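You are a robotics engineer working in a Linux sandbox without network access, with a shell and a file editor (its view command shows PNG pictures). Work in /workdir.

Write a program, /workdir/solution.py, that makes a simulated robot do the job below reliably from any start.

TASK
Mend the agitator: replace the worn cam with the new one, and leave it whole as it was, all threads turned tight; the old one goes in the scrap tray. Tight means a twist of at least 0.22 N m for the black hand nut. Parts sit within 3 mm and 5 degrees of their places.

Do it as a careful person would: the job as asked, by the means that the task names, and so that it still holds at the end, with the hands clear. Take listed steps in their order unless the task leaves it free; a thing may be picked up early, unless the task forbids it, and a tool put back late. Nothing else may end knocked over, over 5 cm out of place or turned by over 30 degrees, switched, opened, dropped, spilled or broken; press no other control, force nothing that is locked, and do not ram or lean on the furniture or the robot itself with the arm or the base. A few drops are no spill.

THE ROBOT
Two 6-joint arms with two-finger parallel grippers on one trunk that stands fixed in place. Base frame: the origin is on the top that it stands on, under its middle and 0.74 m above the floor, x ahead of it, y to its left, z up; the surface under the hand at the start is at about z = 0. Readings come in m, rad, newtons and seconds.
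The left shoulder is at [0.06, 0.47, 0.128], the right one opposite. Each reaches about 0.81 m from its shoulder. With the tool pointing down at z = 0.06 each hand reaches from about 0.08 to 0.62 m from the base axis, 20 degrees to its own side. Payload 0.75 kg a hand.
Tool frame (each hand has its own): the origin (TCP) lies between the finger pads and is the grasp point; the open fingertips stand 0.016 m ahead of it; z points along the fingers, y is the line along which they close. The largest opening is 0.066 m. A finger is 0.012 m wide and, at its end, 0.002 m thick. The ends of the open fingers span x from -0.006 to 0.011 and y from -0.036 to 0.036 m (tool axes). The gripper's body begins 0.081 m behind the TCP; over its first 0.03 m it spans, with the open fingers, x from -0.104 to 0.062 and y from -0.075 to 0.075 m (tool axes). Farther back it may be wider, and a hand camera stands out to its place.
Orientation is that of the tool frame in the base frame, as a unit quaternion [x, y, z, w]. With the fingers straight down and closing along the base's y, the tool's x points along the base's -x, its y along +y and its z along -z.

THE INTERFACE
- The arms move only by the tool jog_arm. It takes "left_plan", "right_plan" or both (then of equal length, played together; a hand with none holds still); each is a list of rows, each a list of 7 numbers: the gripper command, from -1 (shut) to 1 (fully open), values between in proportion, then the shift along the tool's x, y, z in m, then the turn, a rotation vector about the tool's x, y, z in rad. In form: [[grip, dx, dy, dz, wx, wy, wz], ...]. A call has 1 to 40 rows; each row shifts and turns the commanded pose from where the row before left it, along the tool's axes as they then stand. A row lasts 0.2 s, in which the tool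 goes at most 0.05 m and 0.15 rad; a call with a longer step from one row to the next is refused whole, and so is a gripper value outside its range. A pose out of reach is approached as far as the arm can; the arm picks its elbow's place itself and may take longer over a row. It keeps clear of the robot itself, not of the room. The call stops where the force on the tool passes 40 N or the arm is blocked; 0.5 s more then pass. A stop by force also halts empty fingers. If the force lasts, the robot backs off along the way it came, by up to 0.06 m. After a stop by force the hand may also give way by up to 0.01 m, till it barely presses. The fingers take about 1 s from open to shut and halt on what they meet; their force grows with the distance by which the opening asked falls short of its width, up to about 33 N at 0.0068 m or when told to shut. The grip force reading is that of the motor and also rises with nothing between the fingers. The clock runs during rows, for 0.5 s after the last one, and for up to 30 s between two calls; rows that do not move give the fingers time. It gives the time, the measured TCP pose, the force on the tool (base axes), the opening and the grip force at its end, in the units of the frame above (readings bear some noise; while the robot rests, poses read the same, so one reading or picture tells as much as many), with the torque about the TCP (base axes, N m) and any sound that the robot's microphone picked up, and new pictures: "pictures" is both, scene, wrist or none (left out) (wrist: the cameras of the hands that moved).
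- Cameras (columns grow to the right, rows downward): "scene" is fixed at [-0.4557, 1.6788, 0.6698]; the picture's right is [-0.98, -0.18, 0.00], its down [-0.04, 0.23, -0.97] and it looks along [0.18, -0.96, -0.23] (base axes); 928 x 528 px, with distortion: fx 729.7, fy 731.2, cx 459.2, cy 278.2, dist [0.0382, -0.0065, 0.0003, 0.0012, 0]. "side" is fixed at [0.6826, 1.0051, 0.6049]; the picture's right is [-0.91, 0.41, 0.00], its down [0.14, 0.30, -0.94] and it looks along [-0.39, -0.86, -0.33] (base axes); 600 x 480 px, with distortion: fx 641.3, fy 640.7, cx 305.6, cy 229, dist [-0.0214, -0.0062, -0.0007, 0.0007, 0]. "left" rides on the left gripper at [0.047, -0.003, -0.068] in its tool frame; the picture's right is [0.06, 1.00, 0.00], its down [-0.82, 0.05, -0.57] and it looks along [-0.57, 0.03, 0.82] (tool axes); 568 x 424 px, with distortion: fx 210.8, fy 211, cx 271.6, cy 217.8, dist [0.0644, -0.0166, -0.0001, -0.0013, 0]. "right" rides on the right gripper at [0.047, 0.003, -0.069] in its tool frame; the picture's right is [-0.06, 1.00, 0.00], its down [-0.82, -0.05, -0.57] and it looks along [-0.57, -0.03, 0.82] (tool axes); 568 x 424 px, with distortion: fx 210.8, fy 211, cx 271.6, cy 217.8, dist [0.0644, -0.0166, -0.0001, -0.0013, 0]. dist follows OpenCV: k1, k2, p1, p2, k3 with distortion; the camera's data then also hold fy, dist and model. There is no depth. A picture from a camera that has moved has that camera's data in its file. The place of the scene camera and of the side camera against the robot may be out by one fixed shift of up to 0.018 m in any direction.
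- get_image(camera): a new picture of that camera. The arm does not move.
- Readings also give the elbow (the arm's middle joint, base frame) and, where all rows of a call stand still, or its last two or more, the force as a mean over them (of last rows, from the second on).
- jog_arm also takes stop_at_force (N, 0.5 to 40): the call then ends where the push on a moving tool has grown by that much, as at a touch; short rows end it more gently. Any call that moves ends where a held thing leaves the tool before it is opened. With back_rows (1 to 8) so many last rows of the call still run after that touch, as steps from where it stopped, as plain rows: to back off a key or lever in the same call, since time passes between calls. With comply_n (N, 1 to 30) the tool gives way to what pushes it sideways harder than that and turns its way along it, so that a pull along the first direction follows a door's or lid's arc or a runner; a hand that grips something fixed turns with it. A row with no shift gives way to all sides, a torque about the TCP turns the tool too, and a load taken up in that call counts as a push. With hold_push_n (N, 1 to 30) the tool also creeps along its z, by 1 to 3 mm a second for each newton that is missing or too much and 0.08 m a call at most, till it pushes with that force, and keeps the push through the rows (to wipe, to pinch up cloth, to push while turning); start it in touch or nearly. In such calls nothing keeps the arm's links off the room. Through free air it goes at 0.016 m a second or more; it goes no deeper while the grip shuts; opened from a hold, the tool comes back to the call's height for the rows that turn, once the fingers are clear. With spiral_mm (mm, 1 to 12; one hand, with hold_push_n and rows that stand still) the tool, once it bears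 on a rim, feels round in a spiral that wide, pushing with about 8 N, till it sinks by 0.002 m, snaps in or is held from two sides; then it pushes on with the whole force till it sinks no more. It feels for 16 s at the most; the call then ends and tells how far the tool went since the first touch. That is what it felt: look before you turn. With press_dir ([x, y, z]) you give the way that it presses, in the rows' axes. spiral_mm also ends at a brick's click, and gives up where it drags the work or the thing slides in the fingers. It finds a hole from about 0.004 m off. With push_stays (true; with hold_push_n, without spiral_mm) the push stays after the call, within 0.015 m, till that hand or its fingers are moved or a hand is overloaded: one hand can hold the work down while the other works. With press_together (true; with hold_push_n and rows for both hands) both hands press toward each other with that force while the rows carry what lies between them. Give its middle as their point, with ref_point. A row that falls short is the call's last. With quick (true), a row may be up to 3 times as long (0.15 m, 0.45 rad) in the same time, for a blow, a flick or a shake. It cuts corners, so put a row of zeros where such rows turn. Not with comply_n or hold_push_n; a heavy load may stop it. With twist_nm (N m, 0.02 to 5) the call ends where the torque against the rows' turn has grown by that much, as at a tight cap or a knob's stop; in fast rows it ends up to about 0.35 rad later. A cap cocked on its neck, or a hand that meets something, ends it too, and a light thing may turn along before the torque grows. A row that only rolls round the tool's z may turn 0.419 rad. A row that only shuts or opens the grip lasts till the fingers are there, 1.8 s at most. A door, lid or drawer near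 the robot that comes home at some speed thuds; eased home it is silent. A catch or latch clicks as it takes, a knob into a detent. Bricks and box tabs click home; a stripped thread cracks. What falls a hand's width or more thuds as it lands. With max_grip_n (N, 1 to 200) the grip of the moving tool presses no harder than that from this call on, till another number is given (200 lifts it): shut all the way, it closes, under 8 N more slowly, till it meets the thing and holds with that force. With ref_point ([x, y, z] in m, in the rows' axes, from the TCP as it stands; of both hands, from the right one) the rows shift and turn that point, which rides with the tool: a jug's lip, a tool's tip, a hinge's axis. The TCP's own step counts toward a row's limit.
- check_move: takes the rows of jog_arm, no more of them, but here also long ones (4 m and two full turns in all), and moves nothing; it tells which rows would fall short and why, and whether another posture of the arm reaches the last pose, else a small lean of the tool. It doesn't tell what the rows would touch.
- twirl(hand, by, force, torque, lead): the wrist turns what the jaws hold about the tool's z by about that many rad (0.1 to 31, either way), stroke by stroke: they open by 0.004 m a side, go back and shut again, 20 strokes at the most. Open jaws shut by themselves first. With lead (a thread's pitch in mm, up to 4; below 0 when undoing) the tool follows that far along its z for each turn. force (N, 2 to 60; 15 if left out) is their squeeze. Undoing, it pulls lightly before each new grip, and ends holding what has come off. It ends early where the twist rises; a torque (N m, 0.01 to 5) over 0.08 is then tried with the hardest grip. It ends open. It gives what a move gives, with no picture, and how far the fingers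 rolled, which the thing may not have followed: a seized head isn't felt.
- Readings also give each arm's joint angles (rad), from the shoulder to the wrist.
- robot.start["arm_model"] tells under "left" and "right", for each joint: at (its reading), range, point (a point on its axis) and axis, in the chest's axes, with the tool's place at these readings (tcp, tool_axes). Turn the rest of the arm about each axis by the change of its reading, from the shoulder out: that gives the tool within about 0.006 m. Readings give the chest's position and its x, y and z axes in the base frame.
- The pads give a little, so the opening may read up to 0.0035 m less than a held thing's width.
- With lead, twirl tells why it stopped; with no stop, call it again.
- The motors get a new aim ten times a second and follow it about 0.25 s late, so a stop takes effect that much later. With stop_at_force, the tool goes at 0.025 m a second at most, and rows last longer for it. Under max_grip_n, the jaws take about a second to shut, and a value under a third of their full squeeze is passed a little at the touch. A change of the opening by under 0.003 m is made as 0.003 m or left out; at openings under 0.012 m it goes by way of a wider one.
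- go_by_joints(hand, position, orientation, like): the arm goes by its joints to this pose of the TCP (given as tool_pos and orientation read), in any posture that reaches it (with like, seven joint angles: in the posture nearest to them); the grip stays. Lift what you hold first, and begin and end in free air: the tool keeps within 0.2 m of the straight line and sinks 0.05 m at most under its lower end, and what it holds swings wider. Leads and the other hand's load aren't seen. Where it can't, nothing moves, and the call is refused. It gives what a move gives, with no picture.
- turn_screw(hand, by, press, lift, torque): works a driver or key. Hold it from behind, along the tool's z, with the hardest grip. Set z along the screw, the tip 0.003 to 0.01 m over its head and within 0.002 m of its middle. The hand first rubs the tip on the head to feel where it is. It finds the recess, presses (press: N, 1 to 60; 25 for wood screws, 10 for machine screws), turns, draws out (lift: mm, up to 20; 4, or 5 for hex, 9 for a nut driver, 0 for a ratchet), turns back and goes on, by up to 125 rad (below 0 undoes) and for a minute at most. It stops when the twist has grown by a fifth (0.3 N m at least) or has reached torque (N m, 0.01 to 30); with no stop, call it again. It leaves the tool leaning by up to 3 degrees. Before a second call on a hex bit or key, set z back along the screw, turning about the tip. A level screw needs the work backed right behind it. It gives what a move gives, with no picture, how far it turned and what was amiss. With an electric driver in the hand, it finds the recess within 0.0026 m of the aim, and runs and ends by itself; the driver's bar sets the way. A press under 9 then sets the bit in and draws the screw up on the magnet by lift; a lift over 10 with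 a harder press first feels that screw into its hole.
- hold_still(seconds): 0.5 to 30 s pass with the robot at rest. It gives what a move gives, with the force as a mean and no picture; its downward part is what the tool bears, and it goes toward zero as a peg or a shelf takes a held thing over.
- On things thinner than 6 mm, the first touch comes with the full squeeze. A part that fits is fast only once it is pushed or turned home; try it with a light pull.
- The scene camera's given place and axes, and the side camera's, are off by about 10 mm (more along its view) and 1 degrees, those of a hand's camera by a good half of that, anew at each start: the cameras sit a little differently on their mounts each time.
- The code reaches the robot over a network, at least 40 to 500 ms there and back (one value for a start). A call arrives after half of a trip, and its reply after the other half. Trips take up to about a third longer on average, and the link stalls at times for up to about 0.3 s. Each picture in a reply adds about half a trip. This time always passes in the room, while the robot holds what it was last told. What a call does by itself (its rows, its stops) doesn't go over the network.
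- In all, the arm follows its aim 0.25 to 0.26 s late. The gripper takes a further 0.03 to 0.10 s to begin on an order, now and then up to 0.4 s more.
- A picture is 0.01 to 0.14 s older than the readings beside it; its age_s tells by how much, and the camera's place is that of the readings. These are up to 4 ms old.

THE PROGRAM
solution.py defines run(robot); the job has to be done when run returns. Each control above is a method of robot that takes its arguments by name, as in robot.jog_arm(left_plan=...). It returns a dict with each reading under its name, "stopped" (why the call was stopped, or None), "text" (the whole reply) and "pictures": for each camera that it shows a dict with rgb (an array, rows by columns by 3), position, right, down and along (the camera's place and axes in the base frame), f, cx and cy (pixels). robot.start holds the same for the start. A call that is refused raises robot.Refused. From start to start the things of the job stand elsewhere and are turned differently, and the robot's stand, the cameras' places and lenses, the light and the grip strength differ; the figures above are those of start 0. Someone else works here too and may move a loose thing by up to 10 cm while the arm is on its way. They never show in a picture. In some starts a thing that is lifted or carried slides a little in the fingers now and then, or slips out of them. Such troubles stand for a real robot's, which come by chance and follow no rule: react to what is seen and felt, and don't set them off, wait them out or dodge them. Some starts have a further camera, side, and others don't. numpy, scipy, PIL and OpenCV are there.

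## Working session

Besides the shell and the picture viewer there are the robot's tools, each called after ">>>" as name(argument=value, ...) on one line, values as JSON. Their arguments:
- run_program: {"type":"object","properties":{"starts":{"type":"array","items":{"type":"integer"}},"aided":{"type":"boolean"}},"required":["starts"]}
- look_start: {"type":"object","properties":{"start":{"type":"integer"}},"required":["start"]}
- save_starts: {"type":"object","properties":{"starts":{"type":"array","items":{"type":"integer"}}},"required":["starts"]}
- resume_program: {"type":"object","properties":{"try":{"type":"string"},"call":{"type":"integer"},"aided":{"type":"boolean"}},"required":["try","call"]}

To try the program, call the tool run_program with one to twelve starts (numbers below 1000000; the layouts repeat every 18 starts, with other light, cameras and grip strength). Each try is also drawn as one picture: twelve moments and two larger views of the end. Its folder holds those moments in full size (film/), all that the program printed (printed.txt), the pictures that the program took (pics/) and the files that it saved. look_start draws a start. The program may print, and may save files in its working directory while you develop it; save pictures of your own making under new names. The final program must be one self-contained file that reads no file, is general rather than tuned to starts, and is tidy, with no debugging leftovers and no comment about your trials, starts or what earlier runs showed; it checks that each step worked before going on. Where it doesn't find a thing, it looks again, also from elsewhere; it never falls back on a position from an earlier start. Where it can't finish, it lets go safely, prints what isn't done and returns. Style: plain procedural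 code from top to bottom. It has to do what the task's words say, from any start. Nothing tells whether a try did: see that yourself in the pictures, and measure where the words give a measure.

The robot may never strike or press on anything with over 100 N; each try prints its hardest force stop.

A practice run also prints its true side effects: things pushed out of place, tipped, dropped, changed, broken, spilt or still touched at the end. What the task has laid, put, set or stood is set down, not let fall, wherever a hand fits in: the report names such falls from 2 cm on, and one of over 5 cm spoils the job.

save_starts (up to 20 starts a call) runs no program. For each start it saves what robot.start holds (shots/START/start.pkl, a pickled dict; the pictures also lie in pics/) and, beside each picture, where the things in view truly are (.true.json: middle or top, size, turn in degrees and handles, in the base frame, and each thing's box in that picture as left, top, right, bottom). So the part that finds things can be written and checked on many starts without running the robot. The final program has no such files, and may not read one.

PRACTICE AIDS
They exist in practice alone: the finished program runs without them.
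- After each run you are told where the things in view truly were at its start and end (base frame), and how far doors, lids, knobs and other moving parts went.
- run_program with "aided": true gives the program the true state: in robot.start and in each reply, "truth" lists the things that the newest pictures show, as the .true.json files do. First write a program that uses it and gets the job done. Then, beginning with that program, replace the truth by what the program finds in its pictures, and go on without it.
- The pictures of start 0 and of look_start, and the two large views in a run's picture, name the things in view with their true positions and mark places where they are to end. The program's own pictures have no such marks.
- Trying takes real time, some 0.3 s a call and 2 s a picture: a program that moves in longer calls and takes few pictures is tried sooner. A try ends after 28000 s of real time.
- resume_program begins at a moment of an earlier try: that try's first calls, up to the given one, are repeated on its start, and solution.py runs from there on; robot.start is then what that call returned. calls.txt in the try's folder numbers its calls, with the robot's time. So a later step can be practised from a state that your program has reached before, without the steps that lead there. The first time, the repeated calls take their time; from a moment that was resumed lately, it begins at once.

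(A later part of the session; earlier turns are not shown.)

```bash
cd /workdir && cat src/d_hands.py
```

```text
# ---------------------------------------------------------------- careful moves along an axis

PINCH = np.array([0.0, 0.0, 0.01])
PINCH_HEIGHT = {'cap': 0.016, 'nut': 0.016, 'ring': 0.014, 'worn cam': 0.016, 'new cam': 0.016}
GRIP_FORCE = {'cap': 200, 'nut': 200, 'ring': 25, 'worn cam': 25, 'new cam': 25}
CLEAR = STUD_TOP + 0.009


def along(hand, point, line):
    """How high a point of the tool is on a line, and the way across from it to the line."""
    p, R = pose(hand)
    way, up = line['position'] - p - R @ point, line['axes'][:, 2]
    return -way @ up, way - (way @ up) * up


def nudge(hand, point, line, rise, steer=True):
    """One step along a line. The wrist, which has the least friction, steers the point onto it."""
    R = pose(hand)[1]
    wrist = np.array([0.0, 0.0, 0.2])
    lever, across = point + wrist, along(hand, point, line)[1] @ R
    turn = 0.8 * steer * np.cross(lever, np.clip(across, -0.005, 0.005)) / (lever @ lever) * [1, 1, 0]
    jog(hand, [np.r_[np.cross(turn, wrist) + rise * line['axes'][:, 2] @ R, turn]])


def creep(hand, point, line, height, step=0.005, steer_above=0.0):
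    """Slide a point of the tool to a height on a line, unless it is held back; gives the height reached.

    The arm is soft, so how far it lags behind its orders tells how hard it presses or pulls.
    """
    now = along(hand, point, line)[0]
    sense, lag = np.sign(height - now), 0.0
    while sense * (height - now) > 0.0015 and lag < (0.026 if sense > 0 else 0.005):
        asked, before = min(step, 0.7 * abs(height - now) + 0.0005 + lag), now
        nudge(hand, point, line, sense * asked, now > steer_above)
        now = along(hand, point, line)[0]
        went = sense * (now - before)
        lag = 0.0 if went > 0.6 * asked else lag + asked - went
        dev_creep(hand, point, line, lag)  # dev
    return now


def through(hand, point, line):
    """The line moved across so that it passes through a point of the tool."""
    return dict(line, position=line['position'] - along(hand, point, line)[1])


def hover(hand, point, place, axes):
    """Bring a point of the tool to a place, ready for going down."""
    position = place - axes @ point
    if np.linalg.norm(position - pose(hand)[0]) > 0.004:
        move(hand, (position, axes))
    settle(hand, position, axes)


def rolled(hand):
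    """How far the hand is rolled about its own z; the two arms count this joint opposite ways."""
    q = joints(hand)
    _, R, J = forward(hand, q)
    return q[5] * np.sign(J[3:, 5] @ R[:, 2])


def roll(hand, angle, rise=0.0, step=0.4, **options):
    turn = angle - rolled(hand)
    n = max(1, int(np.ceil(abs(turn) / step)))
    return jog(hand, [[0, 0, -rise / n, 0, 0, turn / n]] * n, **options)


# ---------------------------------------------------------------- room for the hand

# The open hand and the wrist as balls: x, y, z in tool axes, and radius. The fingertips come first.
HAND_BALLS = np.array([[2, 35, 10, 5], [2, -35, 10, 5], [0, 44, -22, 13], [0, -44, -22, 13], [0, 53, -62, 18],
                       [0, -53, -62, 18], [0, 52, -98, 24], [0, -52, -98, 24], [-84, 0, -98, 22], [-42, 0, -100, 24],
                       [40, 0, -98, 24], [0, 0, -150, 40], [0, 0, -200, 45], [0, 0, -240, 40]]) / 1000
LEANS = np.radians(np.arange(-35, 51, 5))
YAWS = np.radians(np.arange(-165, 166, 15))


def obstacles(hand, name):
    """What stands on the table besides this part, as upright cylinders: middle, radius and top."""
    foot = S['stack'][hand]['position']
    parked = [(place, PARTS[part][0], PARTS[part][2] - PARTS[part][1])
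              for part, place in S['place'].items() if part not in [name, *S['on']]]
    return parked + [(foot, 0.027, STUD_TOP), (foot, 0.055, 0.05), (foot, DISC[0], 0.008), (np.zeros(3), 0.05, 1.0),
                     (shoulder(hand), 0.09, 0.03), (shoulder(hand), 0.05, 0.2)]


def clearance(hand, name, position, axes):
    """How near the hand comes to anything as it goes down to this pose."""
    balls, sizes = position + HAND_BALLS[:, :3] @ axes.T, HAND_BALLS[:, 3]
    gaps = [(balls[:, 2] - sizes - 0.003)[2:]]
    for middle, radius, top in obstacles(hand, name):
        beside = np.linalg.norm((balls - middle)[:, :2], axis=1) - radius
        gaps.append(np.hypot(np.maximum(beside, 0), np.maximum(balls[:, 2] - top, 0)) - sizes)
    return np.concatenate(gaps).min()


def at_ease(hand, position, axes):
    """Whether the arm takes this pose well clear of its limits and of a straight wrist."""
    q = inverse(hand, position, axes)
    return (np.linalg.norm(forward(hand, q)[0] - position) < 0.002
            and q[1] > -1.7 and 0.5 < q[2] < 2.9 and abs(q[3]) < 1.45 and 0.45 < q[4] < 2.1 and abs(q[5]) < 2.8)


def choose_axes(hand, name, place, point, choices):
    """Of some (cost, yaw, lean), the cheapest with room for bringing a point of the tool to a place.

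    Reaching out behind both the place and the agitator, where the leaflet leans back, costs extra.
    """
    rated, limit = [], max(place[0] + 0.04, S['stack'][hand]['position'][0] + 0.12)
    for cost, yaw, lean in choices:
        axes = tool_axes(yaw, lean)
        x, _, z = (place + (HAND_BALLS[:, :3] - point) @ axes.T).T
        behind = np.max(x + HAND_BALLS[:, 3] - limit - 0.65 * z, initial=0.0)
        rated.append((cost + 20 * behind + 0.05 * abs(wrap(yaw - bearing(hand, place))), axes))
    for _, axes in sorted(rated, key=lambda choice: choice[0]):
        if clearance(hand, name, place - axes @ point, axes) > 0.002 and at_ease(hand, place - axes @ point, axes):
            return axes
    raise Trouble(f'there is no room for the hand at the {name}')


def lean_to_leave(up):
    """For a part whose top points along up in the tool's axes: a cost, and the best lean for setting it down.

    Upright costs nothing; where the hand cannot lean that far, the part should at least rest on a side or an end.
    """
    wanted = np.arctan2(-up[0], -up[2])
    leans = np.r_[np.clip(wanted, LEANS[0], LEANS[-1]), LEANS]
    off = np.abs(wrap(wanted - leans))
    return min(zip(off + 2 * np.abs(wrap(off, np.pi / 2)), leans))


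# ---------------------------------------------------------------- taking and leaving parts

def tilt_for(hand, name):
    """How far the hand has to lean to take a part over the stud; the nut needs an upright hand."""
    place = at_height(S['stack'][hand]['position'], 0.25 if name == 'cap' else 0.23)
    return 0.0 if name == 'nut' else tilt_to_reach(hand, place, bearing(hand, place))


def grip_axes(hand, name, line, yaw=None):
    yaw = bearing(hand, line['position']) if yaw is None else yaw
    return turn_between(UP, line['axes'][:, 2]) @ tool_axes(yaw, tilt_for(hand, name))


def shut_on(hand, name, underside, up):
    """Shut the fingers on a part and note how it lies in them."""
    width = set_grip(hand, 0.0, GRIP_FORCE[name])
    show(hand, 'shut', name, 'base')  # dev
    if not -0.0045 < width - 2 * PARTS[name][0] < (0.0105 if 'cam' in name else 0.002):
        raise Trouble(f'the fingers did not close on the {name}')
    p, R = pose(hand)
    S['held'][hand] = dict(name=name, width=width, offset=(underside - p) @ R * [1, 0, 1], up=up @ R)


def open_from(hand, name):
    """Open the fingers till they are just clear of a part."""
    held = S['held'].pop(hand, None)
    set_grip(hand, (held['width'] if held else 2 * PARTS[name][0]) + 0.014)


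def see_held(hand, pic):
    """Measure how the part lies in the fingers now; it may have slid or swung between them."""
    held = S['held'][hand]
    p, R = pic['tool']

    def search(swings, span, rises):
        return best_of(find_part(pic, held['name'], p + R @ held['offset'], span,
                                 turn_between(UP, R @ rot([0, swung, 0]) @ held['up']), rises, 0.1) for swung in swings)

    fit = search([0.0], 0.012, (-0.006, 0.0, 0.006))
    if fit is None or fit['share'] < 0.55:
        fit = best_of([fit, search(np.radians([-45, -30, -15, 0, 15, 30, 45]), 0.025, (-0.016, -0.008, 0.0, 0.008))])
    if fit is None:
        raise Trouble(f"the {held['name']} does not lie well in the fingers")
    held.update(offset=(fit['position'] - p) @ R, up=fit['axes'][:, 2] @ R)
    note('held', held['name'], held['offset'] * 1e3, np.degrees(held['up'][:2]), fit['share'], fit['count'], fit['colour'])  # dev
    return dict(fit, solid=(max(fit['solid'][0], DOG_RADIUS * (held['name'] == 'new cam')), *fit['solid'][1:]))


def carry_axes(hand, yaw, up=UP):
    """The tool's axes that stand the held part upright."""
    held_up = S['held'][hand]['up']
    axes = tool_axes(yaw, np.arctan2(-held_up[0], -held_up[2]))
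    return turn_between(axes @ held_up, up) @ axes


def carry_pose(hand, underside, yaw=None):
    axes = carry_axes(hand, bearing(hand, underside) if yaw is None else yaw)
    return underside - axes @ S['held'][hand]['offset'], axes


def before_stack(hand):
    """A point on the way between the agitator's top and the table."""
    foot = S['stack'][hand]['position']
    return at_height(foot, CLEAR) - 0.08 * heading(bearing(hand, foot))


def line_up_over_stack(hand, name):
    """Bring the open hand over the agitator's axis."""
    stack, height = look_at_stack(hand), PARTS['cap'][2] + 0.017 if 'cap' in S['on'] else CLEAR + 0.013
    for tries in range(4):
        hover(hand, PINCH, axis_at(stack, height), grip_axes(hand, name, stack))
        stack = fit_stack(photo(hand), S['on'], stack['position']) or look_at_stack(hand)
        S['stack'][hand] = stack
        dev_stack(hand, stack)  # dev
        if np.linalg.norm(along(hand, PINCH, stack)[1]) < 0.0025 + 0.0005 * tries:
            return stack
    raise Trouble('the hand did not come to rest over the agitator')


def reach_down(hand, line, height):
    if creep(hand, PINCH, line, height, step=0.007) > height + 0.003:
        raise Trouble('the fingers met something on their way down')


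def take_off(hand, name):
    """Take the uppermost part off the agitator."""
    stack, foot = line_up_over_stack(hand, name), PARTS[name][1]
    reach_down(hand, stack, foot + PINCH_HEIGHT[name])
    if name == 'nut':
        foot = unscrew(hand, stack)
    else:
        shut_on(hand, name, axis_at(stack, foot), stack['axes'][:, 2])
    point = S['held'][hand]['offset']
    line = through(hand, point, stack)
    if name == 'cap':
        creep(hand, point, line, foot + 0.009, steer_above=1.0)
    if creep(hand, point, line, CLEAR, step=0.007) < CLEAR - 0.004:
        raise Trouble(f'the {name} did not come off')
    S['on'].remove(name)
    roll(hand, 0.0)
    move(hand, carry_pose(hand, before_stack(hand)))
    see_held(hand, photo(hand))


def pick_axes(hand, name, fit):
    """The hand's axes for taking an upright part, or None where it has no room. The new cam is taken between its dogs."""
    line, yaw = upright(fit['position']), bearing(hand, fit['position'])
    if name == 'new cam':
        yaw += wrap(fit['dogs'] + np.pi / 4 - yaw, np.pi / 2)
    axes = grip_axes(hand, name, line, yaw)
    position = axis_at(line, PINCH_HEIGHT[name]) - axes @ PINCH
    return axes if clearance(hand, name, position, axes) > -0.004 and 0.15 < reach_to(hand, position) < 0.56 else None


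def pick_up(hand, name):
    """Take a part that stands on the table or in a tray."""
    fit = look_for_part(hand, name)
    for tries in range(4):
        axes = pick_axes(hand, name, fit)
        if axes is None:
            raise Trouble(f'there is no room for the hand at the {name}')
        hover(hand, PINCH, fit['position'] + 0.06 * UP, axes)
        fit = see_part(hand, name, fit['position'], 0.03) or look_for_part(hand, name)
        line = upright(fit['position'])
        height, across = along(hand, PINCH, line)
        if np.linalg.norm(across) < 0.003 + 0.0005 * tries and height < 0.08:
            break
    else:
        raise Trouble(f'the hand did not come to rest over the {name}')
    reach_down(hand, line, PINCH_HEIGHT[name])
    shut_on(hand, name, line['position'], UP)
    S['spots'].append(line['position'])
    shift(hand, 0.07 * UP, step=0.015)
    see_held(hand, photo(hand))


def set_down(hand, spot):
    """Set the held part down on a spot, as nearly upright as can be, and let go; gives the way its top points."""
    held, line = S['held'][hand], upright(spot)
    name, (r, foot, top, _) = held['name'], PARTS[held['name']]
    lean = lean_to_leave(held['up'])[1]
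    vertical, half = tool_axes(0.0, lean)[2], (top - foot) / 2 * held['up']
    point = held['offset'] + half - vertical * (abs(half @ vertical) + r * abs(np.cross(held['up'], vertical)[1]))
    axes = choose_axes(hand, name, spot, point, [(0.0, bearing(hand, spot) + yaw, lean) for yaw in YAWS])
    position = spot - axes @ point
    note('leave', name, np.degrees([wrap(yaw_of(axes) - bearing(hand, spot)), lean]), axes @ held['up'])  # dev
    move(hand, (at_height(position, max(pose(hand)[0][2], 0.12)), axes), (position + 0.05 * UP, axes))
    move(hand, (position + 0.025 * UP, axes), step=0.01)
    for _ in range(3):
        shift(hand, -(along(hand, point, line)[0] + 0.012) * UP, step=0.005, stop_at_force=4)
        note('set down', along(hand, point, line)[0] * 1e3)  # dev
        if along(hand, point, line)[0] < 0.006:
            break
    if along(hand, point, line)[0] > 0.018:
        raise Trouble(f'something is in the way of the {name}')
    S['place'][name] = spot
    open_from(hand, name)
    shift(hand, 0.07 * UP, step=0.015)
    set_grip(hand, OPENING)
    return axes @ held['up']


def check_standing(hand, name):
    fit = see_part(hand, name, S['place'][name], 0.04)
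    if fit is None:
        raise Trouble(f'the {name} does not stand where it was put')
    S['place'][name] = fit['position']


def park(hand):
    """Stand the held part on the next free place of the table."""
    if not S['spots']:
        raise Trouble('there is no free place on the table')
    return set_down(hand, S['spots'].pop(0))


def lay_in_tray(hand, tray):
    """Set the held part down in the scrap tray, after a look that the tray is still there."""
    move(hand, carry_pose(hand, at_height(tray, CLEAR)), carry_pose(hand, tray + 0.1 * UP))
    pic = photo(hand)
    points, bare, dark = table_map(pic, tray, TRAY_FLOOR, see_held(hand, pic))
    near = np.linalg.norm(points - tray, axis=2) < 0.045
    note('over tray', bare[near].sum(), dark[near].sum(), near.sum())  # dev
    if bare[near].sum() > 0.3 * dark[near].sum():
        raise Trouble('the scrap tray is no longer where it was')
    set_down(hand, tray)


def line_up_part(hand):
    """Bring the held part over the stud, upright on the agitator's axis."""
    held, stack = S['held'][hand], S['stack'][hand]
    p, R = pose(hand)
    move(hand, carry_pose(hand, at_height(p, max(0.12, p[2] - 0.025)), yaw_of(R)), carry_pose(hand, before_stack(hand)))
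    seen = None
    for tries in range(6):
        pic = photo(hand)
        cover = see_held(hand, pic)
        fit = fit_foot(pic, stack, cover) if held['name'] == 'cap' else fit_stack(pic, S['on'], stack['position'], cover)
        dev_stack(hand, fit)  # dev
        seen = fit or seen
        if tries and not seen:
            raise Trouble('the agitator is no longer where it was')
        stack = S['stack'][hand] = seen or stack
        height, across = along(hand, held['offset'], stack)
        lean = np.linalg.norm(np.cross(pose(hand)[1] @ held['up'], stack['axes'][:, 2]))
        note('line up', height * 1e3, across * 1e3, np.degrees(lean))  # dev
        patience = 1 + 0.4 * max(0, tries - 1)
        if np.linalg.norm(across) < 0.002 * patience and lean < 0.025 * patience and height > STUD_TOP + 0.003:
            return stack
        hover(hand, held['offset'], axis_at(stack, CLEAR + 0.002),
              carry_axes(hand, bearing(hand, stack['position']), stack['axes'][:, 2]))
    raise Trouble(f"the {held['name']} could not be lined up with the stud")


def put_on(hand, name):
    """Lower the held part onto the agitator, make it fast and check that it sits."""
    stack, seat = line_up_part(hand), PARTS[name][1]
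    point = S['held'][hand]['offset']
    mouth = STUD_TOP if name in ('nut', 'cap') else POST_TOP[2]
    entered = THREAD_START + 0.006 if name == 'nut' else seat + 0.005
    for _ in range(2):
        nudge(hand, point, stack, 0.0)
    creep(hand, point, stack, mouth + 0.004)
    height = creep(hand, point, stack, seat - 0.003, step=0.003, steer_above=mouth - 0.002)
    if height > entered:
        press(hand, stack, 10, spiral_mm=4)
        height = along(hand, point, stack)[0]
    note('put on', name, height * 1e3, tr(name, 'base'))  # dev
    if height > entered:
        raise Trouble(f'the {name} did not go onto the agitator')
    if name == 'cap':
        press_home(hand, stack)
    open_from(hand, name)
    S['on'].append(name)
    if name == 'nut':
        screw_on(hand, stack, height)
    leave_stack(hand, name, stack)


def see_on_stack(hand, name):
    """Look from where the hand is for a part at its place on the agitator."""
    stack = S['stack'][hand]
    return find_part(photo(hand), name, axis_at(stack, PARTS[name][1]), 0.012, stack['axes'], (0.0, 0.008))


def leave_stack(hand, name, stack):
    """Draw the hand off a part and check that it sits in its place."""
    creep(hand, PINCH, through(hand, PINCH, stack), max(CLEAR + 0.013, PARTS[name][2] + 0.017), step=0.012)
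    roll(hand, 0.0)
    set_grip(hand, OPENING)
    fit = see_on_stack(hand, name)
    if fit is None:
        raise Trouble(f'the {name} is not seen in its place')
    note('seated', name, (fit['position'] - axis_at(stack, PARTS[name][1])) * 1e3, np.degrees(fit['axes'][:2, 2]), fit['share'], tr(name, 'base'))  # dev
    if (fit['position'] - stack['position']) @ stack['axes'][:, 2] > PARTS[name][1] + 0.002:
        raise Trouble(f'the {name} stands too high')


# ---------------------------------------------------------------- parts that have fallen

def take_fallen(hand, name, fit, tops):
    """Take a part across its width, with the lean that will turn it best; tops are the ways its top may point."""
    axis, place = fit['axes'][:, 2], middle_of(fit)
    if abs(axis[2]) < 0.95:
        yaws = np.arctan2(axis[1], axis[0]) + np.array([0, np.pi])
    elif name == 'new cam':
        yaws = fit['dogs'] + np.pi / 4 + np.pi / 2 * np.arange(4)
    else:
        yaws = bearing(hand, place) + YAWS

    def result(axes):
        return min((lean_to_leave(top @ axes)[0], tuple(top)) for top in tops)

    raised = max(0.0, 0.018 - place[2]) * UP
    choices = [(result(tool_axes(yaw, lean))[0] + 0.3 * abs(lean), yaw, lean) for yaw in yaws for lean in LEANS]
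    axes = choose_axes(hand, name, place + raised, PINCH, choices)
    note('take fallen', np.degrees([wrap(yaw_of(axes) - bearing(hand, place)), np.arctan2(-axes[2, 0], -axes[2, 2])]), result(axes))  # dev
    move(hand, (at_height(place - axes @ PINCH, 0.25), axes))
    hover(hand, PINCH, place + 0.055 * UP, axes)
    closer = see_part(hand, name, at_height(place, 0.0), 0.03, find_fallen)
    if closer and np.linalg.norm(middle_of(closer) - place) < 0.012:
        place = middle_of(closer)
    reach_down(hand, upright(at_height(place, 0.0)), max(place[2], 0.018))
    top = np.array(result(axes)[1])
    shut_on(hand, name, place - fit['solid'][2] / 2 * top, top)
    p, R = pose(hand)
    move(hand, (at_height(p, 0.1), R), (at_height(p, 0.25), R), view_pose(hand, p, 0.0, 0.25))


def stand_up(hand, name):
    """Find a part that may have fallen, and turn it by quarters till it stands upright with room about it."""
    left_as = np.zeros(3)
    for _ in range(6):
        fit = look_for_part(hand, name, find_fallen)
        top = fit['axes'][:, 2]
        if top[2] > 0.985 and pick_axes(hand, name, fit) is not None:
            return
        if name in ('cap', 'new cam') and abs(top[2]) > 0.7:
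            tops = [top]
        elif name in ('cap', 'new cam') and abs(top @ left_as) > 0.5:
            tops = [top * np.sign(top @ left_as)]
        else:
            tops = [top, -top]
        S['spots'] = free_spots(hand)
        take_fallen(hand, name, fit, tops)
        left_as = park(hand)
        shift(hand, 0.1 * UP)
    raise Trouble(f'the {name} could not be stood upright')


# ---------------------------------------------------------------- the nut and the cap

ROLL_END = 2.85
THREAD_START = 0.167
STROKE_RISE = ROLL_END * PITCH / np.pi


def regrip_nut(hand, stack, height, angle):
    """Open, roll the hand back to an angle and take the nut, whose underside is at a height."""
    open_from(hand, 'nut')
    roll(hand, angle)
    for _ in range(3):
        now, across = along(hand, PINCH, stack)
        rise = height + PINCH_HEIGHT['nut'] - now
        if abs(rise) < 0.0015 and np.linalg.norm(across) < 0.0008:
            break
        nudge(hand, PINCH, stack, np.clip(rise, -0.004, 0.004))
    shut_on(hand, 'nut', axis_at(stack, height), stack['axes'][:, 2])


def twist(hand):
    """The torque with which the hand is screwing in."""
    return -np.array(S['reply'][hand + '_torque']) @ pose(hand)[1][:, 2]


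def unscrew(hand, stack):
    """Undo the nut stroke by stroke till it follows a light pull; gives its height then."""
    height = PARTS['nut'][1]
    for stroke in range(16):
        regrip_nut(hand, stack, height, ROLL_END)
        if stroke == 0:
            roll(hand, ROLL_END - 0.8, step=0.2)
        roll(hand, -ROLL_END, STROKE_RISE)
        height = min(height + STROKE_RISE, THREAD_START)
        if height > THREAD_START - 0.0005:
            before = along(hand, PINCH, stack)[0]
            nudge(hand, PINCH, stack, 0.013, False)
            note('pull', (along(hand, PINCH, stack)[0] - before) * 1e3, S['reply'][hand + '_force'], tr('nut'))  # dev
            if along(hand, PINCH, stack)[0] > before + 0.003:
                return height
            nudge(hand, PINCH, stack, -0.013, False)
    raise Trouble('the nut did not come loose')


def screw_on(hand, stack, height):
    """Run the nut down its thread and turn it tight."""
    for stroke in range(16):
        regrip_nut(hand, stack, height, -ROLL_END)
        if stroke == 0:
            nudge(hand, PINCH, stack, -0.003, False)
        roll(hand, -ROLL_END + 0.2)
        reply = roll(hand, ROLL_END, -STROKE_RISE, step=0.25 if stroke < 5 else 0.08, twist_nm=0.2)
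        height = max(height - STROKE_RISE, PARTS['nut'][1])
        note('stroke', stroke, rolled(hand), twist(hand), tr('nut', 'base'))  # dev
        if reply['stopped'] and tighten(hand):
            open_from(hand, 'nut')
            return
    raise Trouble('the nut did not get tight')


def tighten(hand):
    """Turn on in small steps till the twist is well over what is asked."""
    for _ in range(40):
        note('tighten', rolled(hand), twist(hand))  # dev
        if twist(hand) > TIGHT:
            return True
        if rolled(hand) > ROLL_END:
            break
        jog(hand, [[0, 0, 0, 0, 0, 0.03]])
    return False


def press(hand, stack, force, **options):
    down = -stack['axes'][:, 2] @ pose(hand)[1]
    return jog(hand, [np.zeros(6)] * 8, hold_push_n=force, press_dir=down.tolist(), **options)


def press_home(hand, stack):
    """Press the cap down till it snaps in."""
    for force in (16, 23, 30, 30):
        reply = press(hand, stack, force)
        note('press', force, along(hand, S['held'][hand]['offset'], stack)[0] * 1e3, S['reply'][hand + '_force'], tr('cap', 'base'))  # dev
        if 'snap' in reply['text'] or 'click' in reply['text']:
            return
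    raise Trouble('the cap did not snap in')


# ---------------------------------------------------------------- the helping hand

def hold_agitator(hand):
    """Take the auger from the side and press the agitator onto the table."""
    grip = axis_at(look_at_stack(hand), 0.105)
    yaw = bearing(hand, grip)
    axes = tool_axes(yaw, np.radians(85))
    ahead = axes[:, 2]
    S['holding'] = hand
    move(hand, (at_height(grip, 0.25) - 0.13 * ahead, tool_axes(yaw, np.radians(20))))
    swing(hand, grip - 0.11 * ahead + 0.07 * UP, axes)
    move(hand, (grip - 0.07 * ahead + 0.03 * UP, axes))
    settle(hand, grip - 0.05 * ahead + 0.015 * UP, axes)
    move(hand, (grip - 0.025 * ahead + 0.007 * UP, axes), step=0.01)
    move(hand, (grip, axes), step=0.01)
    width = set_grip(hand, 0.0, 200)
    show(hand, 'hold')  # dev
    if abs(width - 0.049) > 0.005:
        raise Trouble('the fingers did not close on the auger')
    down = -(UP + 0.15 * heading(yaw)) @ pose(hand)[1]
    jog(hand, [np.zeros(6)] * 8, hold_push_n=15, press_dir=unit(down).tolist(), push_stays=True)
    S['pressing'] = True
    show(hand, 'pressed')  # dev


def let_go_of_agitator():
    hand = S['holding']
    if not hand:
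        return
    if S['pressing']:
        S['pressing'] = False
        shift(hand, 0.024 * UP + 0.005 * pose(hand)[1][:, 2], step=0.008)
    show(hand, 'eased')  # dev
    set_grip(hand, OPENING)
    show(hand, 'opened', 'base', 'scrap')  # dev
    p, R = pose(hand)
    move(hand, (p - 0.03 * R[:, 2] + 0.025 * UP, R), (p - 0.1 * R[:, 2] + 0.07 * UP, R), step=0.02)
    S['holding'] = None
    go_to_rest(hand)
```

```bash
cd /workdir && cat src/b_fit.py
```

```text
# ---------------------------------------------------------------- fitting round things to a picture

def channel(pic, name):
    """An image in which the named colour is bright; 'rgb' is the picture itself."""
    if name not in pic:
        red, _, blue = np.moveaxis(pic['rgb'], 2, 0)
        pic[name] = blue - (0.5 if name == 'white' else 1.0) * red
    return pic[name]


def hidden(eye, points, solids, margin=0.0):
    """Which points are hidden from the eye by upright cylinders on the axis."""
    d = eye - points
    a = (d[:, :2] ** 2).sum(1) + 1e-12
    b = (points[:, :2] * d[:, :2]).sum(1)
    c = (points[:, :2] ** 2).sum(1)
    rise = np.where(np.abs(d[:, 2]) < 1e-9, 1e-9, d[:, 2])
    out = np.zeros(len(points), bool)
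    for r, foot, top, _ in solids:
        square = b * b - a * (c - (r + margin) ** 2)
        root = np.sqrt(np.maximum(square, 0))
        t0, t1 = (foot - margin - points[:, 2]) / rise, (top + margin - points[:, 2]) / rise
        enter = np.maximum(np.maximum((-b - root) / a, np.minimum(t0, t1)), 0)
        leave = np.minimum(np.minimum((-b + root) / a, np.maximum(t0, t1)), 1)
        out |= (square > 0) & (leave > enter)
    return out


def circle(r, z, n=72):
    """Points, tangents and outward directions of a level circle."""
    t = (np.arange(n) + 0.5) * 2 * np.pi / n
    out = np.stack([np.cos(t), np.sin(t), 0 * t], 1)
    return r * out + z * UP, np.cross(UP, out), out


def flanks(eye, solid, n):
    """The two straight lines of a cylinder's silhouette."""
    r, foot, top, _ = solid
    half = np.arccos(min(1.0, r / max(np.hypot(eye[0], eye[1]), 1e-6)))
    z = np.outer(foot + (top - foot) * (np.arange(n if half > 0.3 else 0) + 0.5) / max(n, 1), UP)
    out = [heading(np.arctan2(eye[1], eye[0]) + sense * half) for sense in (-1, 1)]
    return joined([(r * u + z, 0 * z + UP, 0 * z + u) for u in out])


def outline(eye, solid, n=72, sides=8):
    """The silhouette of a cylinder."""
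    r, foot, top, _ = solid
    X, T, out = circle(r, 0.0, n)
    facing = out @ eye > r
    upper = ~facing if eye[2] > top else facing
    lower = ~facing if eye[2] < foot else facing
    return joined([only((X + top * UP, T, out + UP), upper), only((X + foot * UP, T, out - UP), lower),
                   flanks(eye, solid, sides)])


def solid_edges(eye, solid):
    """The silhouette of a cylinder, the near rim of its top face, and its bore."""
    r, foot, top, bore = solid
    pieces = [outline(eye, solid, 64, int((top - foot) / 0.004))]
    if eye[2] > top + 0.2 * np.hypot(eye[0], eye[1]):
        rim = circle(r, top, 64)
        pieces.append(only(rim, rim[2] @ eye > r))
        if bore:
            pieces.append(circle(bore, top, int(16 + 1600 * bore)))
    return joined(pieces)


def part_edges(eye, name):
    """What shows of a part whose underside is at the origin; the cap is told by its colour and its hole."""
    r, foot, top, bore = PARTS[name]
    solid = (r, 0.0, top - foot, bore)
    if name != 'cap':
        return [('rgb', solid_edges(eye, solid))]
    hole = circle(*CAP_HOLE, 20)
    at_rim = hole[0] + (eye - hole[0]) * (top - foot - CAP_HOLE[1]) / max(eye[2] - CAP_HOLE[1], 1e-3)
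    return [('blue', outline(eye, solid, 72, 8)), ('rgb', only(hole, np.hypot(*at_rim.T[:2]) < bore - 0.001))]


def gather_edges(pic, shape, position, axes, reach, cover):
    """Model points of a shape that should be in view, with the edges found near them."""
    seen = []
    for colour, (X, T, out) in shape(axes.T @ (pic['eye'] - position)):
        world = X @ axes.T + position
        pixels, normals = edge_normals(pic, world, T @ axes.T, out @ axes.T)
        free = in_view(pic, world, cover)
        found, strength = find_edges(channel(pic, colour), pixels[free], normals[free], reach)
        seen.append((X[free], found, normals[free], (strength > 5) & inside(pic, found, 2)))
    return tuple(np.concatenate(column) for column in zip(*seen))


def in_view(pic, points, cover=None):
    """Which points lie in the picture, clear of the fingers and of a cover (a fit and its solid)."""
    pixels = project(pic, points)
    free = inside(pic, pixels) & ~lookup(finger_mask(pic), pixels) & ((points - pic['eye']) @ pic['axes'][:, 2] > 0.01)
    if cover is not None:
        position, axes = cover['position'], cover['axes']
        free &= ~hidden((pic['eye'] - position) @ axes, (points - position) @ axes, [cover['solid']], 0.002)
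    return free


def fit_shape(pic, shape, position, axes, spread, reaches=(5, 3, 2), cover=None):
    """Fit the place and turn of a thing. spread tells how far each of the six may be from the guess."""
    spread, x = np.array(spread), np.zeros(6)

    def placed(x):
        return position + axes @ x[:3], axes @ rot(x[3:])

    def off(x):
        p, R = placed(x)
        return ((project(pic, X @ R.T + p) - found) * normals).sum(1)

    for reach in reaches:
        X, found, normals, good = gather_edges(pic, shape, *placed(x), reach, cover)
        expected = len(X)
        X, found, normals = X[good], found[good], normals[good]
        if len(X) < 12:
            return dict(position=position, axes=axes, share=0.0, count=0)
        scale = max(0.35, reach / 8)
        for _ in range(6):
            r = off(x)
            J = np.array([(off(x + 1e-6 * e) - r) / 1e-6 for e in np.eye(6)]).T
            weight = 0.1 / (scale ** 2 + r ** 2)
            x = x - np.linalg.solve(J.T @ (weight[:, None] * J) + np.diag(spread ** -2.0),
                                    J.T @ (weight * r) + x / spread ** 2)
    close = np.abs(off(x)) < 0.8
    p, R = placed(x)
    fit = dict(position=p, axes=R, share=close.sum() / expected, count=int(close.sum()), edges=(X, found, normals))
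    dev_fit(pic, shape, fit)  # dev
    return fit


def plan_view(pic, centre, span, step, axes=np.eye(3), cover=None):
    """The picture laid out on a plane: its points, their colours, and which of them are seen."""
    s = np.arange(-round(span / step), round(span / step) + 1) * step
    points = centre + s[None, :, None] * axes[:, 0] + s[:, None, None] * axes[:, 1]
    pixels = project(pic, points).astype(np.float32)
    colours = cv2.remap(pic['rgb'], pixels, None, cv2.INTER_LINEAR, borderMode=cv2.BORDER_REPLICATE)
    return points, colours, in_view(pic, points.reshape(-1, 3), cover).reshape(points.shape[:2])


def edge_field(colours):
    """Each pixel's edge as a complex number: its size is the sureness, its angle twice that of the normal."""
    colours = cv2.GaussianBlur(np.sqrt(colours + 10), (0, 0), 1.2)
    change = cv2.Sobel(colours, -1, 1, 0) + 1j * cv2.Sobel(colours, -1, 0, 1)
    return (change ** 2).sum(2) / ((np.abs(change) ** 2).sum(2) + 0.5)


def circle_centres(pic, centre, radii, span, axes=np.eye(3), most=4):
    """The likeliest centres of concentric circles on a plane, within span of a point."""
    step = max(0.0005, np.linalg.norm(centre - pic['eye']) / 260, span / 200)
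    points, colours, seen = plan_view(pic, centre, span + max(radii), step, axes)
    field = edge_field(colours) * seen
    n = int(max(radii) / step) + 4
    y, x = np.mgrid[-n:n + 1, -n:n + 1]
    band = sum(np.exp(-0.5 * ((np.hypot(x, y) - r / step) / 1.2) ** 2) / np.sqrt(r) for r in radii)
    wave = band / band.sum() * np.exp(2j * np.arctan2(y, x))
    score = sum(cv2.filter2D(part(field).copy(), -1, part(wave).copy(), borderType=cv2.BORDER_CONSTANT)
                for part in (np.real, np.imag))
    score[np.linalg.norm(points - centre, axis=2) > span] = 0
    peaks = (score == cv2.dilate(score, np.ones((9, 9)))) & (score > max(0.06, 0.4 * score.max()))
    return points[peaks][np.argsort(-score[peaks])[:most]]


def colour_fits(name, rgb):
    """Whether colours could be those of the part's top face."""
    red, green, blue = np.moveaxis(np.asarray(rgb, float) + 4, -1, 0)
    return {'new cam': (green > 1.12 * red) & (green > 1.05 * blue),
            'cap': (blue > 1.25 * red) & (blue > 0.98 * green),
            'worn cam': (red > 1.22 * blue) & (red > green) & (red < 190),
            'ring': (red < 1.18 * blue) & (blue < 1.4 * red) & (green < 1.12 * blue) & (green > 65),
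            'nut': (green < 115) & (red < 1.35 * blue) & (blue < 1.5 * red)}[name]


def fit_part(pic, name, position, axes, spread):
    """Fit a part, placed by the middle of its underside; gives None unless outline and colour agree."""
    r, foot, top, bore = PARTS[name]
    height = top - foot
    fit = fit_shape(pic, lambda eye: part_edges(eye, name), position, axes, spread)
    eye = (pic['eye'] - fit['position']) @ fit['axes']
    if eye[2] - height > 0.6 * np.hypot(eye[0], eye[1]):
        face, least = circle((r + bore) / 2 if name != 'cap' else 0.8 * r, height, 24)[0], 0.65
    else:
        face, least = np.vstack([circle(r, z * height, 24)[0] for z in (0.15, 0.5, 0.85)]), 0.5
        face = face[face[:, :2] @ unit(eye[:2]) > 0.5 * r]
    face = face @ fit['axes'].T + fit['position']
    face = face[in_view(pic, face)]
    if fit['count'] < 30 or fit['share'] < 0.45 or len(face) < 8:
        return None
    colours = sample(pic['rgb'], project(pic, face))
    fit['colour'] = np.median(colours, 0)  # dev
    return dict(fit, solid=(r, 0.0, height, bore)) if colour_fits(name, colours).mean() > least else None


def best_of(fits):
    return max(filter(None, fits), key=lambda fit: fit['share'] * fit['count'], default=None)


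def find_part(pic, name, near, span, axes=np.eye(3), rises=(0.0,), lean=0.02):
    """A part that stands along the axes' z, with its underside within span of near."""
    r, foot, top, bore = PARTS[name]
    lift = (top - foot) * axes[:, 2]
    return best_of(fit_part(pic, name, centre - lift, axes, (0.01, 0.01, 0.006, lean, lean, 1e-5))
                   for rise in rises
                   for centre in circle_centres(pic, near + lift + rise * axes[:, 2], (r, bore), span, axes))


def lying_guesses(pic, name, near, span):
    """Likely poses of a part on its side, by how well the picture's edges run along its outline."""
    r, foot, top, _ = PARTS[name]
    points, colours, seen = plan_view(pic, at_height(near, r), span, 0.002)
    points = points[seen & (cv2.dilate(colour_fits(name, colours).astype(np.uint8), np.ones((7, 7))) > 0)]
    field, half = edge_field(pic['rgb']), np.linspace(-0.5, 0.5, 7)
    around = np.pi * np.r_[half, [0.5] * 3, -half, [-0.5] * 3, -1 - half][:, None, None]
    lengthwise = (top - foot) / 2 * np.r_[[1] * 7, 0.5, 0, -0.5, [-1] * 7, -0.5, 0, 0.5, [1] * 7][:, None, None]
    rated = []
    for angle in np.radians(np.arange(0, 360, 10)):
        axis = heading(angle)
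        middles = points[(pic['eye'] - points) @ axis > 0]
        across = unit(np.cross(axis, pic['eye'] - middles))
        line = project(pic, middles + lengthwise * axis
                       + r * (np.sin(around) * across + np.cos(around) * np.cross(across, axis)))
        piece = np.diff(line, axis=0) @ [1, 1j]
        match = -(lookup(field, (line[1:] + line[:-1]) / 2) * piece.conj() ** 2).real / (np.abs(piece) + 1e-6)
        rated.append(np.c_[match.sum(0) / np.abs(piece).sum(0), middles, 0.03 * axis + 0 * middles])
    rated = np.vstack(rated)
    for _ in range(6):
        if len(rated):
            best = rated[np.argmax(rated[:, 0])]
            rated = rated[np.linalg.norm(rated[:, 1:] - best[1:], axis=1) > 0.012]
            axis = unit(best[4:])
            yield best[1:4] - (top - foot) / 2 * axis, np.array([UP, np.cross(axis, UP), axis]).T


def dog_angle(pic, fit, radius=0.0232):
    """The direction of one of the new cam's four white dogs."""
    X, _, out = circle(radius, 0.019)
    blue = sample(pic['rgb'][..., 2], project(pic, X + fit['position']))
    return np.angle((blue * (out[:, 0] + 1j * out[:, 1]) ** 4).sum()) / 4


def upside_down(pic, name, fit):
    """The cap then shows its hole on top, and the new cam's dogs slant the other way; the rest are alike both ways up."""
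    if name == 'cap':
        hole, around = (np.log(sample(pic['rgb'], project(pic, circle(r, 0.0, 16)[0] + axis_at(fit, fit['solid'][2]))) + 10)
                        for r in (0.0015, 0.008))
        note('   cap tell', np.linalg.norm(hole.mean(0) - np.median(around, 0)))  # dev
        return np.linalg.norm(hole.mean(0) - np.median(around, 0)) > 0.7
    return name == 'new cam' and wrap(dog_angle(pic, fit, 0.025) - dog_angle(pic, fit, 0.0222), np.pi / 2) < 0


def find_fallen(pic, name, near, span):
    """A part that stands either way up, leans or lies on its side."""
    lying = [fit_part(pic, name, position, axes, (0.004, 0.01, 0.01, 0.2, 0.1, 1e-5))
             for position, axes in lying_guesses(pic, name, near, span)]
    fit = best_of(lying + [find_part(pic, name, near, span) or find_part(pic, name, near, span, lean=0.15)])
    if fit and fit['axes'][2, 2] > 0.7 and upside_down(pic, name, fit):
        fit.update(position=axis_at(fit, fit['solid'][2]), axes=fit['axes'] * [1, -1, -1])
    return fit


def stack_solids(parts):
    return [AUGER, POST, POST_TOP, THREAD, PIN] + [PARTS[name] for name in parts]


def disc_edges(eye, solids):
    rim = outline(eye, DISC, 120, 0)
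    hub = [(0.031, 0.05, 0.127, 0), (0.04, 0.006, 0.05, 0), (0.086, 0.008, 0.03 if eye[2] < 0.2 else 0.009, 0)]
    return only(rim, ~hidden(eye, rim[0], hub) & ~hidden(eye, rim[0], solids, 0.002))


def stack_edges(eye, parts):
    """What shows of the agitator with these parts on it."""
    solids = stack_solids(parts)
    pieces = [solid_edges(eye, PARTS[name]) for name in parts[-2:]] + [flanks(eye, THREAD, 5), flanks(eye, PIN, 5)]
    if len(parts) < 2:
        pieces += [circle(AUGER[0], AUGER[2]), circle(POST[0], POST[2], 36), flanks(eye, POST, 8)]
    if len(parts) == 2:
        pieces.append(circle(POST_TOP[0], POST_TOP[2], 36))
    edge = joined(pieces)
    return [('white', disc_edges(eye, solids)), ('rgb', only(edge, ~hidden(eye, edge[0], solids, -0.0004)))]


def fit_foot(pic, stack, cover=None):
    """The agitator's axis moved to where its foot is now."""
    fit = fit_shape(pic, lambda eye: [('white', disc_edges(eye, [AUGER]))], stack['position'], stack['axes'],
                    (0.01, 0.01, 1e-5 if cover else 0.001, 1e-5, 1e-5, 1e-5), (8, 4, 2), cover)
    return fit if fit['share'] > 0.5 and fit['count'] >= 15 else None


def fit_stack(pic, parts, near, cover=None):
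    """The agitator's axis with these parts on it. The foot, which stands out best, is fitted first."""
    foot = fit_foot(pic, upright(at_height(near, 0.0)), cover)
    fit = foot and fit_shape(pic, lambda eye: stack_edges(eye, parts), foot['position'], np.eye(3),
                             (0.003, 0.003, 0.002, 0.005, 0.005, 1e-5), (4, 3, 2), cover)
    return fit if fit and fit['share'] > 0.5 else None


def find_stack(pic, parts, near, span):
    centres = circle_centres(pic, at_height(near, DISC[2]), DISC[:1], span, most=8)
    fit = best_of(fit_stack(pic, parts, centre) for centre in [near, *centres])
    return fit if fit and fit['count'] > 60 else None


def axis_at(fit, z):
    """The point of a fitted axis that lies z above its foot."""
    return fit['position'] + z * fit['axes'][:, 2]


def middle_of(fit):
    return axis_at(fit, fit['solid'][2] / 2)


def upright(position):
    return dict(position=position, axes=np.eye(3))


def whole_agitator(eye):
    cap = PARTS['cap']
    return [('white', disc_edges(eye, stack_solids(PARTS))), ('blue', outline(eye, cap))]


def blobs(mask, least):
    count, labels, stats, centres = cv2.connectedComponentsWithStats(mask.astype(np.uint8))
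    order = sorted(range(1, count), key=lambda i: -stats[i, 4])
    return [(centres[i], stats[i, 4], labels == i) for i in order[:8] if stats[i, 4] >= least]


def on_bench(point):
    return 0.03 < point[0] < 0.5 and abs(point[1]) < 0.45


def find_agitator(pic, near=None):
    """The whole agitator, found by its blue cap and proved by the outlines of cap and foot."""
    blue = colour_fits('cap', cv2.blur(pic['rgb'], (3, 3))) & ~finger_mask(pic)
    guesses = [at_height(on_plane(pic, centre, 0.205), 0.0) for centre, _, _ in blobs(blue, 150)]
    fits = [fit_shape(pic, whole_agitator, guess, np.eye(3), (0.05, 0.05, 0.02, 0.06, 0.06, 1e-5), (25, 16, 8, 4, 2))
            for guess in filter(on_bench, guesses + ([] if near is None else [near]))]
    return best_of(fit for fit in fits if fit['share'] > 0.55 and fit['count'] > 70)


def calibrate_arm(hand, views):
    """Find the joints' errors that make the agitator stand upright, on the table, at one place."""
    spread = np.array([1e-4, 0.015, 0.02, 0.035, 0.035, 0.03, 0.02, 0.03, 0.004, 0.012])
    usual = np.array([0, 0, 0.005, 0, 0, 0, 0, 0.01, 0, 0])

    def misfit(x):
        out = []
        for pic, fit in views:
            X, found, normals = fit['edges']
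            out.append(((project(aim_picture(pic, x[:-2]), X + [*x[-2:], 0]) - found) * normals).sum(1))
        return np.r_[np.concatenate(out), 2 * (x[:-2] - usual) / spread]

    guess = np.r_[usual, views[-1][1]['position'][:2]]
    result = least_squares(misfit, guess, loss='soft_l1', x_scale=0.01)
    S['error'][hand] = result.x[:-2]
    ends = np.cumsum([len(fit['edges'][0]) for _, fit in views])
    worst = max(np.median(np.abs(r)) for r in np.split(result.fun, ends)[:-1])
    note('arm', hand, np.degrees(result.x[:6]), result.x[6:8], result.x[8] * 1e3, np.degrees(result.x[9]), 'at', result.x[-2:] * 1e3, 'worst', worst)  # dev
    return at_height(result.x[-2:], 0.0), worst
```

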